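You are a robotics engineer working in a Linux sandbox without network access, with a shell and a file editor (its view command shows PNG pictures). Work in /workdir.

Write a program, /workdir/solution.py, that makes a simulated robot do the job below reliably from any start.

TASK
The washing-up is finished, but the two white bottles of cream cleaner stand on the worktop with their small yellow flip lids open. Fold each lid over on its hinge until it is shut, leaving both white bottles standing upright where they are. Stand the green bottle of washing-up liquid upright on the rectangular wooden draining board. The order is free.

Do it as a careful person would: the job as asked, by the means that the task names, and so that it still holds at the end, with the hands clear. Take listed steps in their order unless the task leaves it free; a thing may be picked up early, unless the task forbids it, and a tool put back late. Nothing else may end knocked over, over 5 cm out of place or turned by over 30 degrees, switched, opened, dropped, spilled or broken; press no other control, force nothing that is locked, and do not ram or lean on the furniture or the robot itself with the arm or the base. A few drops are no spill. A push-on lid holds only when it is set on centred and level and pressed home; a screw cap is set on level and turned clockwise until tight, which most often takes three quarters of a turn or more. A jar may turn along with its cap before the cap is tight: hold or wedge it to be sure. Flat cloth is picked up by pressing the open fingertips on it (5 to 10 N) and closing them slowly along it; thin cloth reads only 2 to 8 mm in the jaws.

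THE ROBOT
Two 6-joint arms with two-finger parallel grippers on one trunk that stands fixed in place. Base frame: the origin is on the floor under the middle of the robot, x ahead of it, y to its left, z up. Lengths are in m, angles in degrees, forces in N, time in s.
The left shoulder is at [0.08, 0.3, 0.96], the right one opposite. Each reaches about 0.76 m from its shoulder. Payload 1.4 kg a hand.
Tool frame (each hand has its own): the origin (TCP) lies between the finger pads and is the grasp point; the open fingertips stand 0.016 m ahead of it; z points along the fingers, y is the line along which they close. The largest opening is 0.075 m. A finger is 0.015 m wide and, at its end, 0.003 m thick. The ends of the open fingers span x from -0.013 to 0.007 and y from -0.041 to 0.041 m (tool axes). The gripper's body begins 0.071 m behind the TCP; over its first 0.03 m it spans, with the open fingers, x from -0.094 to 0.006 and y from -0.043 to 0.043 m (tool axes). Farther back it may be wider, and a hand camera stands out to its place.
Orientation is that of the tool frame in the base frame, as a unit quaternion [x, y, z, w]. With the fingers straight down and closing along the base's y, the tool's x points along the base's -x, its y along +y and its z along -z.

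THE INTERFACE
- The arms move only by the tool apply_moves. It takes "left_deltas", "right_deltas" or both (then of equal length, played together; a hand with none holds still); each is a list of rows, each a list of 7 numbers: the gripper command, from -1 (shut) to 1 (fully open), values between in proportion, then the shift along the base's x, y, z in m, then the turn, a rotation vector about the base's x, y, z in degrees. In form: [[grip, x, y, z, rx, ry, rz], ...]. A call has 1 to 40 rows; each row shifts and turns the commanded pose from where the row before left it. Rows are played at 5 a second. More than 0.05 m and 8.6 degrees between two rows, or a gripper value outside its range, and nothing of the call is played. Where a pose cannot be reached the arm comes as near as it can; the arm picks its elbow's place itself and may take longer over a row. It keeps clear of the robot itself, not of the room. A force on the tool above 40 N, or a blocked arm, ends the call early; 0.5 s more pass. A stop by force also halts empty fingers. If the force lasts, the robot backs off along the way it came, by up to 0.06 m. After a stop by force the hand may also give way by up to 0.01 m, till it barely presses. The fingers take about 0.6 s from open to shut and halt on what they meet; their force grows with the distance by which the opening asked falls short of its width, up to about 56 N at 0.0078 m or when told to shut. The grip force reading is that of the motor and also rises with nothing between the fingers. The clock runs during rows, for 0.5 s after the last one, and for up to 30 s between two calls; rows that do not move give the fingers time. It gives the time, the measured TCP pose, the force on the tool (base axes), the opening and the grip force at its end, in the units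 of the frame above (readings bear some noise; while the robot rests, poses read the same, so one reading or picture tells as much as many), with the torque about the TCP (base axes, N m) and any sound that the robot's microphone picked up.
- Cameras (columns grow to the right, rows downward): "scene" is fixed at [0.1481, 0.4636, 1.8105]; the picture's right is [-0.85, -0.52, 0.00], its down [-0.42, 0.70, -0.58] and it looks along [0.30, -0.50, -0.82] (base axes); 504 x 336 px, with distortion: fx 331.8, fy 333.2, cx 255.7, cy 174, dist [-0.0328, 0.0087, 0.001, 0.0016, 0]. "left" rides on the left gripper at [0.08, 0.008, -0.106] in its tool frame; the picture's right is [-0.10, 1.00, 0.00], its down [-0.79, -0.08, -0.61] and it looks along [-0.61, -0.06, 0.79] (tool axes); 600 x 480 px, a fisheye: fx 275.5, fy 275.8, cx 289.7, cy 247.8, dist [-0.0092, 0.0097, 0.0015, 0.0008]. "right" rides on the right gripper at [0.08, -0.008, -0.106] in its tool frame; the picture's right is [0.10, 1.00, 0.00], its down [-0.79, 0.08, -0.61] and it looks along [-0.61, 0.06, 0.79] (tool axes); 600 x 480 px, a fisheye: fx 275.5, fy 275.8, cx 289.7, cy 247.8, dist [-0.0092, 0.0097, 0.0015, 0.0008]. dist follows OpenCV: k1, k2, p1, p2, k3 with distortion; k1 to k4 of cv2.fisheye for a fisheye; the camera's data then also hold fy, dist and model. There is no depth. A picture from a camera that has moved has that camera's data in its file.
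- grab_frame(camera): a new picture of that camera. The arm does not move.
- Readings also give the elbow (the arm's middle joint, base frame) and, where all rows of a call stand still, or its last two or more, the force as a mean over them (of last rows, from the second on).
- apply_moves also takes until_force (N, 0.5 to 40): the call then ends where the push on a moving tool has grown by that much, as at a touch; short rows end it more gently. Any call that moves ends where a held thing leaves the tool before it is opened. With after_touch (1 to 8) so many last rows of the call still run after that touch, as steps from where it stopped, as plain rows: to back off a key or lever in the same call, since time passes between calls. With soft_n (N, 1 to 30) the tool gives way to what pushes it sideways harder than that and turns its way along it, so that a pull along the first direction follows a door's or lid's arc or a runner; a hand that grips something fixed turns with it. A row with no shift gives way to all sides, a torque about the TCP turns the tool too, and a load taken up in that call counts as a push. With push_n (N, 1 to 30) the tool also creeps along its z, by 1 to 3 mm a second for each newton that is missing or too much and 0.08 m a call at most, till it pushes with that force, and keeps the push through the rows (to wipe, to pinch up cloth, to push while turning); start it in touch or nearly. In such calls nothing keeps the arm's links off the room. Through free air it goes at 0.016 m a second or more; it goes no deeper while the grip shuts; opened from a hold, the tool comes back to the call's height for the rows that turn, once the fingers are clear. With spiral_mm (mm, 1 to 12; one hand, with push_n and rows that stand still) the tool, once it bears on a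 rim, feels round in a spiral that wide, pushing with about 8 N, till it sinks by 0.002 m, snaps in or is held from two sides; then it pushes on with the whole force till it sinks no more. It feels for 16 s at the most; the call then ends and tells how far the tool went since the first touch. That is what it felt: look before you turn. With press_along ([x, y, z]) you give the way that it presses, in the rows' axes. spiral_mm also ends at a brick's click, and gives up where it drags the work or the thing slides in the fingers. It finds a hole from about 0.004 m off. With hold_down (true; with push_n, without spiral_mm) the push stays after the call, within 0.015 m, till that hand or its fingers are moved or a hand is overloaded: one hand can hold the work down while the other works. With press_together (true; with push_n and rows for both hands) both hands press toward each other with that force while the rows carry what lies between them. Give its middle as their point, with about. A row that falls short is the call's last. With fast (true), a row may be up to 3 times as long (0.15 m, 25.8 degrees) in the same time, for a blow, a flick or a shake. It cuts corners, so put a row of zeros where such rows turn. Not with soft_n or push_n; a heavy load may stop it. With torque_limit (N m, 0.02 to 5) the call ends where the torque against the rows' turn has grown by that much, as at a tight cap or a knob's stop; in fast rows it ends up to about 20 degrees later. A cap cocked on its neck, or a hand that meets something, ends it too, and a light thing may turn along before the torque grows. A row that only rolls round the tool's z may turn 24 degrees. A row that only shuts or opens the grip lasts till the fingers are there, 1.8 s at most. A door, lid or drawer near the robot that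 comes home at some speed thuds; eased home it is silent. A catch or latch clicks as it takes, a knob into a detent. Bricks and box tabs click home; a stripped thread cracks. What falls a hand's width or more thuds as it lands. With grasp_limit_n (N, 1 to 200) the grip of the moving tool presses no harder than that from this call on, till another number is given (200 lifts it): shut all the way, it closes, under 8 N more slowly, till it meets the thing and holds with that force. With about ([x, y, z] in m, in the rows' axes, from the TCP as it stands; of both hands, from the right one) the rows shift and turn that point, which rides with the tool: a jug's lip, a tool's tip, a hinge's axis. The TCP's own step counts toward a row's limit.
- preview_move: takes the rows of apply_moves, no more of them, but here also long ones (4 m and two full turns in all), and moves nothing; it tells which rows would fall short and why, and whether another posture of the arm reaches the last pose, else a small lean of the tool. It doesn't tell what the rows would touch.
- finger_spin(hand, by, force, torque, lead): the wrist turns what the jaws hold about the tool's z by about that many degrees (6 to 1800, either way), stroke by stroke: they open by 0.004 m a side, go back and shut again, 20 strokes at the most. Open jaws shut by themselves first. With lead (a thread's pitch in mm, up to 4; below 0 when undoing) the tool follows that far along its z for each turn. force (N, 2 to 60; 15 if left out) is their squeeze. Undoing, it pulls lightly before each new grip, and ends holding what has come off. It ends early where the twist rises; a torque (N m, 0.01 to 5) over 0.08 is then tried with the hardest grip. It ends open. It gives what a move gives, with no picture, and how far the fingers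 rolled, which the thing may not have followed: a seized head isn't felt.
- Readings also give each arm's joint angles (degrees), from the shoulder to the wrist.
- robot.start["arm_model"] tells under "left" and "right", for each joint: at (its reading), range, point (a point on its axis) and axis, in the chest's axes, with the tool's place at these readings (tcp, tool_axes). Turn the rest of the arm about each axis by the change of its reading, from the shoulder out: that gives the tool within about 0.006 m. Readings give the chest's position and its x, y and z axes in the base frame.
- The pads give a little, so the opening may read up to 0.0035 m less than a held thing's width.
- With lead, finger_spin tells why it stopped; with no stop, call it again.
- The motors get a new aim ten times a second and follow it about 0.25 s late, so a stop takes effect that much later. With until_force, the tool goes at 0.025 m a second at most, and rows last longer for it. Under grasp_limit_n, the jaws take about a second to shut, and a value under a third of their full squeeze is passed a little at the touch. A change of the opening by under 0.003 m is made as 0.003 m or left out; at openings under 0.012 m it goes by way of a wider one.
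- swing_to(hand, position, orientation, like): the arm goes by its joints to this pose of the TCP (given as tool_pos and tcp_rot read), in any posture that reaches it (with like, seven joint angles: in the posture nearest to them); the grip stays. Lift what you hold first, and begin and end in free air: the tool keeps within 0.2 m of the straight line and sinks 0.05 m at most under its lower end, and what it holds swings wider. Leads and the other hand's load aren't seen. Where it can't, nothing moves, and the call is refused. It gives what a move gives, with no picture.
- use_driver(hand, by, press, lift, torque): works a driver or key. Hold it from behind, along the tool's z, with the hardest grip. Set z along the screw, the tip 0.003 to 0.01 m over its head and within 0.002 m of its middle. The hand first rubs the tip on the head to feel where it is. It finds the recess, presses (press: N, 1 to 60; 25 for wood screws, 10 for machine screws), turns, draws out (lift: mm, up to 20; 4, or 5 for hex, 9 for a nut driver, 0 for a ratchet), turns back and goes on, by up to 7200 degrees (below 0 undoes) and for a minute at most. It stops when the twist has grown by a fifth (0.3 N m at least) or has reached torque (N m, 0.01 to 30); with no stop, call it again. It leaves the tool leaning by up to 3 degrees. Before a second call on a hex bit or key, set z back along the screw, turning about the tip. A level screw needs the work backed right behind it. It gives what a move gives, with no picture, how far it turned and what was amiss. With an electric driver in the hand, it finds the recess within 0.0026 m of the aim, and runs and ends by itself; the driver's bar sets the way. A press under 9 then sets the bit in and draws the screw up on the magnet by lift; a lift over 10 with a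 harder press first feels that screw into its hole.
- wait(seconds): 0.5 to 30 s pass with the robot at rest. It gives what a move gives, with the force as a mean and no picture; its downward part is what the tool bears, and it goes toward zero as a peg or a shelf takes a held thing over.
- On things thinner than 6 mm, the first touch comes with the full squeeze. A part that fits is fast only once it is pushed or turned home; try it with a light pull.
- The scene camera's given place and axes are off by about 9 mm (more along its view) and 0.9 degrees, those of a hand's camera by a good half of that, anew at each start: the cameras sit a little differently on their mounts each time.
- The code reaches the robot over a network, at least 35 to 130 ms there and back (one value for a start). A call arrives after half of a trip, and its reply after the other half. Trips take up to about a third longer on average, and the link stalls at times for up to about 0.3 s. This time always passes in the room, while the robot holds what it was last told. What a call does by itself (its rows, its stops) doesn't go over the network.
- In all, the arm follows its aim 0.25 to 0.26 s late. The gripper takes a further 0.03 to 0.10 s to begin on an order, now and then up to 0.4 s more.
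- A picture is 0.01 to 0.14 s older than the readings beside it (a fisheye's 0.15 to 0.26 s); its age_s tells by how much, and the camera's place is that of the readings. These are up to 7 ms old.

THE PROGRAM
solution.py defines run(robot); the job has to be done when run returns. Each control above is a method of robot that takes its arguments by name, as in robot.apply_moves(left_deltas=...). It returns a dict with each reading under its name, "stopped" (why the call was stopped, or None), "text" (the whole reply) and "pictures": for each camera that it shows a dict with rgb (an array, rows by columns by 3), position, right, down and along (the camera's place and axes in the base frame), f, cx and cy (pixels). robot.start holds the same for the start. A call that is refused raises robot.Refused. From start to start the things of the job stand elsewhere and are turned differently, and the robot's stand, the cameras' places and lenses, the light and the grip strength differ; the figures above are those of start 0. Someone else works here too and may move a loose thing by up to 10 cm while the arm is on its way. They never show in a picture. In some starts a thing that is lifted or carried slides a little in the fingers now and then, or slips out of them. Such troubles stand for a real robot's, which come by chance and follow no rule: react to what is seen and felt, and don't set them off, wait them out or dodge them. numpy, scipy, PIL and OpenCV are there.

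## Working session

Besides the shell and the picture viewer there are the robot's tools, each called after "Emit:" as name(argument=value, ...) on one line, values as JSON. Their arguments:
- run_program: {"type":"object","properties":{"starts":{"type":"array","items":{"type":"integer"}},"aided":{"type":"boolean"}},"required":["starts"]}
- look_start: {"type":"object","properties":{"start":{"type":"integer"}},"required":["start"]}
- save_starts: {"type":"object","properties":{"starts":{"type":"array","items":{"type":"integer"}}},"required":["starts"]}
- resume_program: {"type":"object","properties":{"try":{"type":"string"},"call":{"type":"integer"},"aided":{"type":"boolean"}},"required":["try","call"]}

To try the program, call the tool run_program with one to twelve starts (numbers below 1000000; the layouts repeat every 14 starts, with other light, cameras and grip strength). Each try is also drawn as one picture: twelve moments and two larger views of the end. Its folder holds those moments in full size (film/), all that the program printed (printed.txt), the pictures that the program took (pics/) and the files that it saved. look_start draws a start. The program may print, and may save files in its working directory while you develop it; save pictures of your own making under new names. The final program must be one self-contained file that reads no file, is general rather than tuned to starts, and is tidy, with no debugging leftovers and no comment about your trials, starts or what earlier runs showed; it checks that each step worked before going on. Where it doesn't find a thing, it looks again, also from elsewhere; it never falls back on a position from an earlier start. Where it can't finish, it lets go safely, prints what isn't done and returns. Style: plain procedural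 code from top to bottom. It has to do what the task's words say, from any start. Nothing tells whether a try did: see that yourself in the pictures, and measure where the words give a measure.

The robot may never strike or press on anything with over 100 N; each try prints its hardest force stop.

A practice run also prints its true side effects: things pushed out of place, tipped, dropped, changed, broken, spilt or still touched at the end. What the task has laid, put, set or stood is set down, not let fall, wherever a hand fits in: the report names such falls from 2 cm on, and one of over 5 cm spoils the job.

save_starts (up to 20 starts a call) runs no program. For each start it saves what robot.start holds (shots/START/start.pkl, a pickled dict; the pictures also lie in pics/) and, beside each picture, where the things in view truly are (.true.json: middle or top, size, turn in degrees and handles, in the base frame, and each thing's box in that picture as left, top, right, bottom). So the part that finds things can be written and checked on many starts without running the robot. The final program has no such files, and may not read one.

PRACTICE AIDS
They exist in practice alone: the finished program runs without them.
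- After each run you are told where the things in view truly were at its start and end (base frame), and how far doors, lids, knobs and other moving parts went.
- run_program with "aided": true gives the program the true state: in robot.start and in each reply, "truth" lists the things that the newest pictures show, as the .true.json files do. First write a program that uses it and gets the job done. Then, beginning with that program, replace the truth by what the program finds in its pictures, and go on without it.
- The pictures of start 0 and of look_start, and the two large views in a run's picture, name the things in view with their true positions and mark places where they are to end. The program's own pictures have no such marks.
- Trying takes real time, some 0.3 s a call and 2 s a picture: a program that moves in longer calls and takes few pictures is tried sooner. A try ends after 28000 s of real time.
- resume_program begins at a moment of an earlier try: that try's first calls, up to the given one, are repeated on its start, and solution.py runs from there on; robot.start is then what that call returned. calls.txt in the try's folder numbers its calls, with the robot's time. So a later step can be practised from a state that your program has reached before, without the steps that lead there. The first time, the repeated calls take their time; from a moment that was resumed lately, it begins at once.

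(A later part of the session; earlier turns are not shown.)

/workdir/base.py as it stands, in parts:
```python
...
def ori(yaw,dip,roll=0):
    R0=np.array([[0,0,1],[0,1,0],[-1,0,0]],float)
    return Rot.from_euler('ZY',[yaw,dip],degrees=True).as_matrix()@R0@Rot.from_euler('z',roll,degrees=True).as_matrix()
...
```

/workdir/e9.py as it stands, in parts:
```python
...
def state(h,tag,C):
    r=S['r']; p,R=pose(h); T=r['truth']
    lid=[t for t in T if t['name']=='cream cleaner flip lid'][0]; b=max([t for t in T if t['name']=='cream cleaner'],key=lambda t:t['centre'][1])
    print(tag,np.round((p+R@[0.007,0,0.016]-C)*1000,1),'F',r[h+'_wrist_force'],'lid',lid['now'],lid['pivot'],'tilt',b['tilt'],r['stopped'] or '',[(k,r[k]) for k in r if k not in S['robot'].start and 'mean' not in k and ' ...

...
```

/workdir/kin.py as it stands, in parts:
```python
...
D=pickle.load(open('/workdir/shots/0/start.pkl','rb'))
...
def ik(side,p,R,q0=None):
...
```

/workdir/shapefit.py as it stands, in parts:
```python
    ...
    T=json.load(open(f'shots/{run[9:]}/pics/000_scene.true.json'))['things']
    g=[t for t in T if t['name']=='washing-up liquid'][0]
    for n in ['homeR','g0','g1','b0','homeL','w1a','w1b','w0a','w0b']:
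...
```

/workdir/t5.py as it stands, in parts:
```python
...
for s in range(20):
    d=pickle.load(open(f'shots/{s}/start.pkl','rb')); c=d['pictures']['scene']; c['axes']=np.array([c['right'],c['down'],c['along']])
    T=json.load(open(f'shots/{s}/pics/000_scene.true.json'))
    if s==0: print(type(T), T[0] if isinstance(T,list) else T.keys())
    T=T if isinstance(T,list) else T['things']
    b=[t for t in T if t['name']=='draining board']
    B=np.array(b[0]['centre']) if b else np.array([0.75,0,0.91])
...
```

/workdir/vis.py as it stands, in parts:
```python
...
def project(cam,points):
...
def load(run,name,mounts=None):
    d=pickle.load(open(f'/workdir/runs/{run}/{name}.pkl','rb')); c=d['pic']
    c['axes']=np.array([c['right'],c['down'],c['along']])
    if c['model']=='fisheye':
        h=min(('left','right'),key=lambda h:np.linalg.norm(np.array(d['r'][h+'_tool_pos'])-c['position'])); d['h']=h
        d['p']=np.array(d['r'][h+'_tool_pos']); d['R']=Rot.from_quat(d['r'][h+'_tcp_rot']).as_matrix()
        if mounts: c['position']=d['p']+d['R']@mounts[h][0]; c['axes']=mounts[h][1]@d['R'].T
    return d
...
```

View /workdir/tmp/m.png

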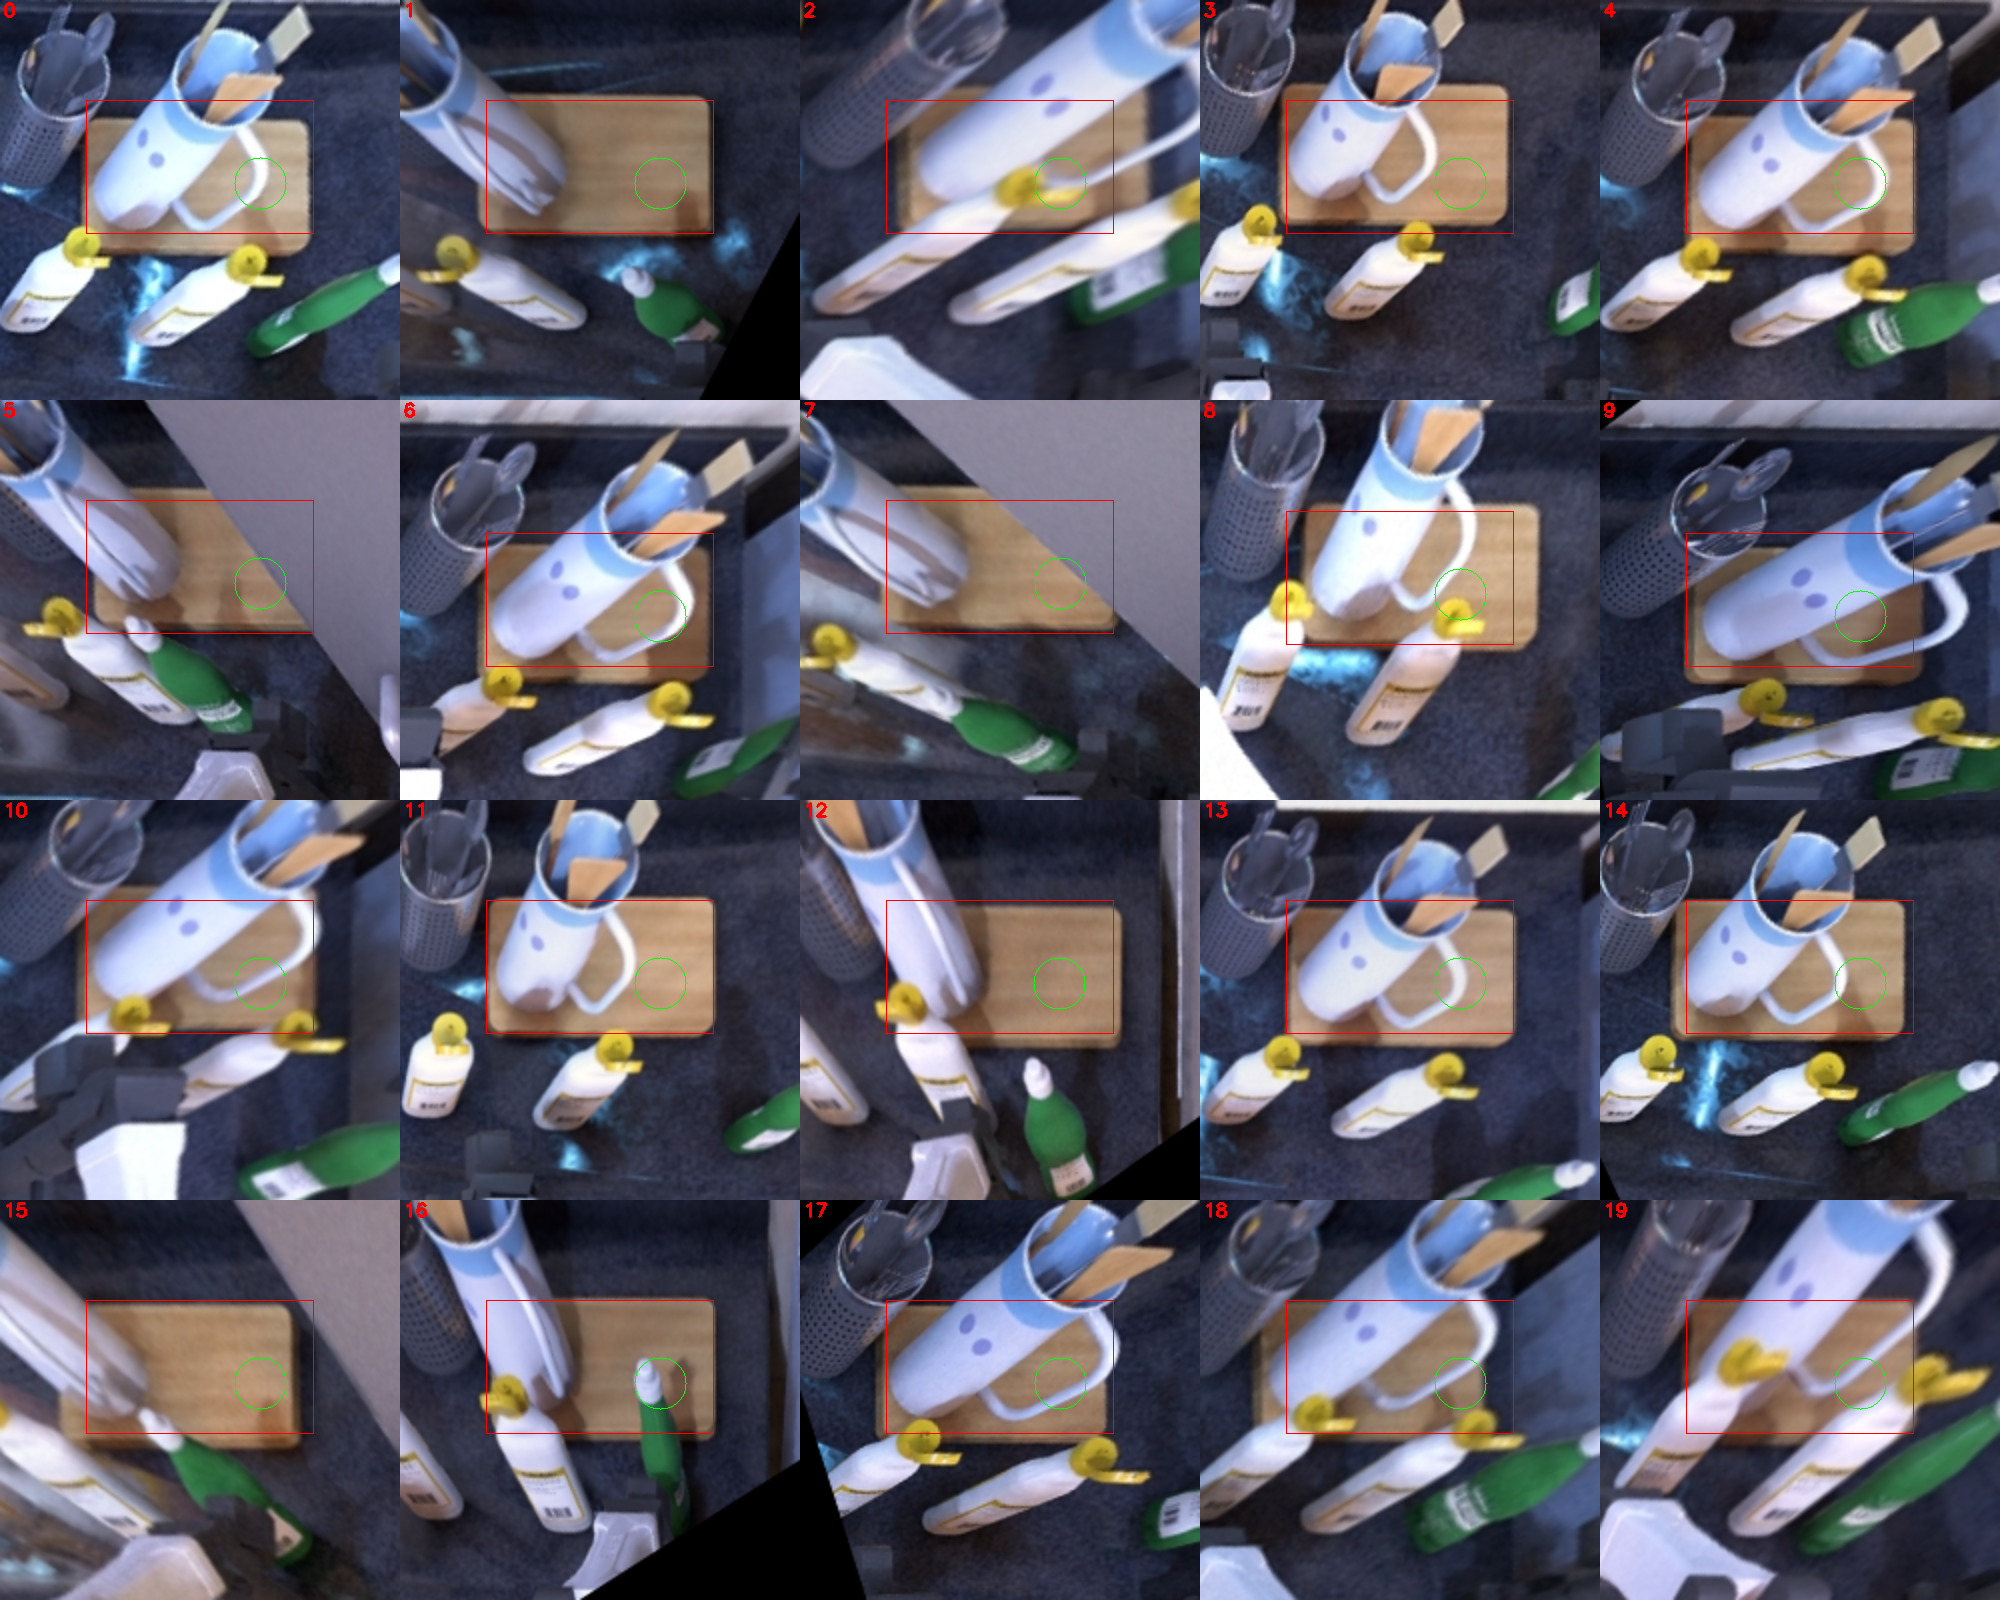

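```bash
cd /workdir
cat > t6.py <<'E'
from kin import *
from base import fkin
np.set_printoptions(precision=2,suppress=True,linewidth=170)
pt=np.array([0.007,0,0.016])
for h,C in (('left',[0.565,0.36]),('left',[0.50,0.1]),('left',[0.565,0.02]),('right',[0.48,-0.18]),('right',[0.545,-0.05]),('right',[0.545,0.1]),('right',[0.545,0.16])):
    m=D['arm_model'][h]; s=1 if h=='left' else -1
    C=np.r_[C,1.105]; az=np.degrees(np.arctan2(C[1]-0.3*s,C[0]-0.06)); print(h,C,round(az))
    for dy in (35,42,50):
      for dip in (8,):
        R=ori(az-s*dy,dip); z=R[:,2]; out=''
        for name,off in (('look',-0.1*z+[-.03,0,.04]),('pre',[-.065,0,.022]),('above',[.01,0,.07]),('on',[.01,0,.015]),('deep',[.01,0,-.07])):
            q,e=ik(h,C+off-R@pt,R,[0,30,0,70,10,90-dy-20,0]); out+=' %s%s q4 %.0f q5 %.0f q6 %.0f q7 %.0f|'%(name,'' if e<3e-4 else ' FAIL %.3f'%e,q[3],q[4],q[5],q[6])
        print('  dy',dy,out)
E
python3 t6.py
```

```text
left [0.56 0.36 1.1 ] 7
  dy 35  look q4 103 q5 15 q6 24 q7 -18| pre q4 110 q5 -1 q6 36 q7 -11| above q4 82 q5 9 q6 41 q7 -9| on q4 96 q5 -3 q6 41 q7 -9| deep q4 111 q5 -22 q6 41 q7 -9|
  dy 42  look q4 93 q5 27 q6 16 q7 -29| pre q4 104 q5 4 q6 28 q7 -16| above q4 76 q5 14 q6 32 q7 -13| on q4 90 q5 1 q6 32 q7 -13| deep q4 106 q5 -18 q6 32 q7 -13|
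  dy 50  look q4 68 q5 64 q6 9 q7 -58| pre q4 96 q5 14 q6 19 q7 -24| above q4 66 q5 23 q6 23 q7 -19| on q4 82 q5 10 q6 23 q7 -19| deep q4 98 q5 -9 q6 23 q7 -19|
left [0.5 0.1 1.1] -24
  dy 35  look q4 108 q5 16 q6 25 q7 -18| pre q4 115 q5 -2 q6 41 q7 -9| above q4 88 q5 9 q6 39 q7 -10| on q4 102 q5 -4 q6 39 q7 -10| deep q4 117 q5 -23 q6 39 q7 -10|
  dy 42  look q4 98 q5 27 q6 16 q7 -29| pre q4 111 q5 2 q6 32 q7 -13| above q4 82 q5 14 q6 31 q7 -14| on q4 96 q5 1 q6 31 q7 -14| deep q4 112 q5 -18 q6 31 q7 -14|
  dy 50  look q4 77 q5 62 q6 9 q7 -58| pre q4 105 q5 9 q6 23 q7 -20| above q4 73 q5 23 q6 22 q7 -21| on q4 88 q5 10 q6 22 q7 -21| deep q4 104 q5 -9 q6 22 q7 -21|
left [0.56 0.02 1.1 ] -29
  dy 35  look q4 94 q5 8 q6 33 q7 -13| pre q4 96 q5 -3 q6 45 q7 -8| above q4 60 q5 15 q6 42 q7 -9| on q4 76 q5 1 q6 42 q7 -9| deep q4 92 q5 -18 q6 42 q7 -9|
  dy 42  look q4 84 q5 16 q6 24 q7 -19| pre q4 91 q5 0 q6 37 q7 -11| above q4 50 q5 21 q6 34 q7 -12| on q4 69 q5 6 q6 34 q7 -12| deep q4 86 q5 -12 q6 34 q7 -12|
  dy 50  look q4 66 q5 35 q6 15 q7 -32| pre q4 83 q5 7 q6 27 q7 -16| above q4 27 q5 36 q6 25 q7 -17| on q4 56 q5 16 q6 25 q7 -17| deep q4 77 q5 -3 q6 25 q7 -17|
right [ 0.48 -0.18  1.1 ] 16
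  dy 35  look q4 111 q5 27 q6 18 q7 -25| pre q4 122 q5 3 q6 36 q7 -11| above q4 98 q5 10 q6 37 q7 -11| on q4 111 q5 -3 q6 37 q7 -11| deep q4 127 q5 -23 q6 37 q7 -11|
  dy 42  look q4 98 q5 48 q6 11 q7 -46| pre q4 118 q5 7 q6 27 q7 -16| above q4 93 q5 14 q6 29 q7 -15| on q4 106 q5 2 q6 29 q7 -15| deep q4 122 q5 -18 q6 29 q7 -15|
  dy 50  look FAIL 0.006 q4 76 q5 88 q6 8 q7 -82| pre q4 111 q5 17 q6 18 q7 -25| above q4 84 q5 24 q6 20 q7 -23| on q4 98 q5 12 q6 20 q7 -23| deep q4 115 q5 -8 q6 20 q7 -23|
right [ 0.55 -0.05  1.1 ] 27
  dy 35  look q4 99 q5 9 q6 30 q7 -14| pre q4 103 q5 -4 q6 44 q7 -8| above q4 71 q5 12 q6 41 q7 -9| on q4 86 q5 -2 q6 41 q7 -9| deep q4 102 q5 -20 q6 41 q7 -9|
  dy 42  look q4 90 q5 18 q6 21 q7 -21| pre q4 99 q5 -0 q6 35 q7 -11| above q4 64 q5 17 q6 33 q7 -12| on q4 80 q5 3 q6 33 q7 -12| deep q4 96 q5 -15 q6 33 q7 -12|
  dy 50  look q4 72 q5 39 q6 13 q7 -37| pre q4 92 q5 6 q6 26 q7 -17| above q4 51 q5 28 q6 24 q7 -18| on q4 70 q5 13 q6 24 q7 -18| deep q4 87 q5 -6 q6 24 q7 -18|
right [0.55 0.1  1.1 ] 40
  dy 35  look q4 81 q5 8 q6 36 q7 -11| pre q4 80 q5 -1 q6 48 q7 -7| above q4 25 q5 29 q6 44 q7 -9| on q4 55 q5 8 q6 44 q7 -9| deep q4 75 q5 -11 q6 44 q7 -9|
  dy 42  look q4 70 q5 16 q6 27 q7 -16| pre q4 74 q5 4 q6 39 q7 -10| above FAIL 0.008 q4 14 q5 32 q6 36 q7 -9| on q4 43 q5 16 q6 35 q7 -11| deep q4 67 q5 -6 q6 35 q7 -11|
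  dy 50  look q4 49 q5 34 q6 18 q7 -26| pre q4 65 q5 11 q6 30 q7 -14| above FAIL 0.020 q4 14 q5 29 q6 28 q7 -9| on FAIL 0.003 q4 14 q5 33 q6 27 q7 -15| deep q4 54 q5 5 q6 26 q7 -17|
right [0.55 0.16 1.1 ] 43
  dy 35  look q4 69 q5 11 q6 38 q7 -10| pre q4 65 q5 4 q6 49 q7 -7| above FAIL 0.019 q4 14 q5 26 q6 46 q7 -5| on q4 14 q5 27 q6 44 q7 -8| deep q4 56 q5 -4 q6 44 q7 -8|
  dy 42  look q4 55 q5 20 q6 29 q7 -15| pre q4 57 q5 9 q6 40 q7 -9| above FAIL 0.029 q4 14 q5 23 q6 39 q7 -5| on FAIL 0.011 q4 14 q5 24 q6 37 q7 -9| deep q4 44 q5 4 q6 36 q7 -11|
  dy 50  look FAIL 0.001 q4 14 q5 45 q6 20 q7 -22| pre q4 42 q5 19 q6 31 q7 -13| above FAIL 0.041 q4 14 q5 18 q6 31 q7 -3| on FAIL 0.024 q4 14 q5 21 q6 30 q7 -8| deep FAIL 0.003 q4 14 q5 22 q6 28 q7 -15|
```

Emit:
save_starts(starts=[20,21,22,23,24,25,26,27,28,29,30,31,32,33,34,35,36,37,38,39])

```text
shots/20: start.pkl, pics/000_scene.true.json, pics/000_right.true.json, pics/000_left.true.json
shots/21: start.pkl, pics/000_scene.true.json, pics/000_right.true.json, pics/000_left.true.json
shots/22: start.pkl, pics/000_scene.true.json, pics/000_right.true.json, pics/000_left.true.json
shots/23: start.pkl, pics/000_scene.true.json, pics/000_right.true.json, pics/000_left.true.json
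shots/24: start.pkl, pics/000_scene.true.json, pics/000_right.true.json, pics/000_left.true.json
shots/25: start.pkl, pics/000_scene.true.json, pics/000_right.true.json, pics/000_left.true.json
shots/26: start.pkl, pics/000_scene.true.json, pics/000_right.true.json, pics/000_left.true.json
shots/27: start.pkl, pics/000_scene.true.json, pics/000_right.true.json, pics/000_left.true.json
shots/28: start.pkl, pics/000_scene.true.json, pics/000_right.true.json, pics/000_left.true.json
shots/29: start.pkl, pics/000_scene.true.json, pics/000_right.true.json, pics/000_left.true.json
shots/30: start.pkl, pics/000_scene.true.json, pics/000_right.true.json, pics/000_left.true.json
shots/31: start.pkl, pics/000_scene.true.json, pics/000_right.true.json, pics/000_left.true.json
shots/32: start.pkl, pics/000_scene.true.json, pics/000_right.true.json, pics/000_left.true.json
shots/33: start.pkl, pics/000_scene.true.json, pics/000_right.true.json, pics/000_left.true.json
shots/34: start.pkl, pics/000_scene.true.json, pics/000_right.true.json, pics/000_left.true.json
shots/35: start.pkl, pics/000_scene.true.json, pics/000_right.true.json, pics/000_left.true.json
shots/36: start.pkl, pics/000_scene.true.json, pics/000_right.true.json, pics/000_left.true.json
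shots/37: start.pkl, pics/000_scene.true.json, pics/000_right.true.json, pics/000_left.true.json
shots/38: start.pkl, pics/000_scene.true.json, pics/000_right.true.json, pics/000_left.true.json
shots/39: start.pkl, pics/000_scene.true.json, pics/000_right.true.json, pics/000_left.true.json
```

Emit:
save_starts(starts=[40,41,42,43,44,45,46,47,48,49,50,51,52,53,54,55,56,57,58,59])

```text
shots/40: start.pkl, pics/000_scene.true.json, pics/000_right.true.json, pics/000_left.true.json
shots/41: start.pkl, pics/000_scene.true.json, pics/000_right.true.json, pics/000_left.true.json
shots/42: start.pkl, pics/000_scene.true.json, pics/000_right.true.json, pics/000_left.true.json
shots/43: start.pkl, pics/000_scene.true.json, pics/000_right.true.json, pics/000_left.true.json
shots/44: start.pkl, pics/000_scene.true.json, pics/000_right.true.json, pics/000_left.true.json
shots/45: start.pkl, pics/000_scene.true.json, pics/000_right.true.json, pics/000_left.true.json
shots/46: start.pkl, pics/000_scene.true.json, pics/000_right.true.json, pics/000_left.true.json
shots/47: start.pkl, pics/000_scene.true.json, pics/000_right.true.json, pics/000_left.true.json
start 48: the simulator could not run this start; take another
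shots/49: start.pkl, pics/000_scene.true.json, pics/000_right.true.json, pics/000_left.true.json
shots/50: start.pkl, pics/000_scene.true.json, pics/000_right.true.json, pics/000_left.true.json
shots/51: start.pkl, pics/000_scene.true.json, pics/000_right.true.json, pics/000_left.true.json
shots/52: start.pkl, pics/000_scene.true.json, pics/000_right.true.json, pics/000_left.true.json
shots/53: start.pkl, pics/000_scene.true.json, pics/000_right.true.json, pics/000_left.true.json
shots/54: start.pkl, pics/000_scene.true.json, pics/000_right.true.json, pics/000_left.true.json
shots/55: start.pkl, pics/000_scene.true.json, pics/000_right.true.json, pics/000_left.true.json
shots/56: start.pkl, pics/000_scene.true.json, pics/000_right.true.json, pics/000_left.true.json
shots/57: start.pkl, pics/000_scene.true.json, pics/000_right.true.json, pics/000_left.true.json
shots/58: start.pkl, pics/000_scene.true.json, pics/000_right.true.json, pics/000_left.true.json
shots/59: start.pkl, pics/000_scene.true.json, pics/000_right.true.json, pics/000_left.true.json
```

```bash
cd /workdir && cat > t7.py <<'E'
from vis import *
import json,os
ims=[]
for s in range(20,60):
    if not os.path.exists(f'shots/{s}/start.pkl'): continue
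    d=pickle.load(open(f'shots/{s}/start.pkl','rb')); c=d['pictures']['scene']; c['axes']=np.array([c['right'],c['down'],c['along']])
    T=json.load(open(f'shots/{s}/pics/000_scene.true.json'))['things']
    b=[t for t in T if t['name']=='draining board']
    W=sorted([t['centre'] for t in T if t['name']=='cream cleaner'],key=lambda c:c[1])
    G=[(t['centre'][:2],t['turn'] if 'turn' in t else '') for t in T if t['name']=='washing-up liquid']
    if s<34: print(s,s%14,[w[:2] for w in W],G,b[0]['centre'][:2] if b else None)
    ctr=np.array(b[0]['centre'])-[.12,0,-.05] if b else np.array([.6,0,1])
    u,v=project(c,ctr)[0].astype(int)
    im=cv2.copyMakeBorder(c['rgb'][:,:,::-1].copy(),200,200,200,200,0)[v+200-115:v+200+115,u+200-125:u+200+125].copy()
    cv2.putText(im,str(s),(3,16),0,0.6,(0,0,255),2); ims.append(im)
ims.append(ims[0]*0)
cv2.imwrite('tmp/m.png',np.vstack([np.hstack(ims[i:i+8]) for i in range(0,40,8)]))
print([t for t in T if t['name']=='washing-up liquid'])
E
python3 t7.py
```

```text
20 6 [[0.48, -0.107], [0.5, 0.093]] [([0.459, -0.333], '')] [0.7, -0.167]
21 7 [[0.53, 0.01], [0.55, 0.21]] [([0.459, -0.127], '')] [0.75, -0.05]
22 8 [[0.513, 0.07], [0.533, 0.27]] [([0.405, -0.195], '')] [0.733, 0.01]
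23 9 [[0.48, -0.1], [0.5, 0.1]] [([0.455, -0.308], '')] [0.7, -0.16]
24 10 [[0.53, -0.051], [0.55, 0.149]] [([0.412, -0.22], '')] [0.75, -0.111]
25 11 [[0.53, 0.151], [0.55, 0.351]] [([0.497, -0.141], '')] [0.75, 0.091]
26 12 [[0.53, -0.177], [0.55, 0.023]] [([0.437, -0.333], '')] [0.75, -0.237]
27 13 [[0.53, -0.113], [0.55, 0.087]] [([0.404, -0.269], '')] [0.75, -0.173]
28 0 [[0.53, -0.052], [0.55, 0.148]] [([0.523, -0.231], '')] [0.75, -0.112]
29 1 [[0.53, -0.03], [0.55, 0.17]] [([0.498, -0.241], '')] [0.75, -0.09]
30 2 [[0.53, -0.153], [0.55, 0.047]] [([0.54, -0.318], '')] [0.75, -0.213]
31 3 [[0.53, 0.064], [0.55, 0.264]] [([0.521, -0.265], '')] [0.75, 0.004]
32 4 [[0.53, -0.059], [0.55, 0.141]] [([0.514, -0.214], '')] [0.75, -0.119]
33 5 [[0.53, -0.059], [0.55, 0.141]] [([0.506, -0.163], '')] [0.75, -0.119]
[{'name': 'washing-up liquid', 'centre': [0.521, -0.265, 1.012], 'size': [0.078, 0.05, 0.225], 'yaw': -9.0, 'tilt': 0, 'foot_top_z': [0.9, 1.125], 'box': [281, 116, 313, 194]}]
```

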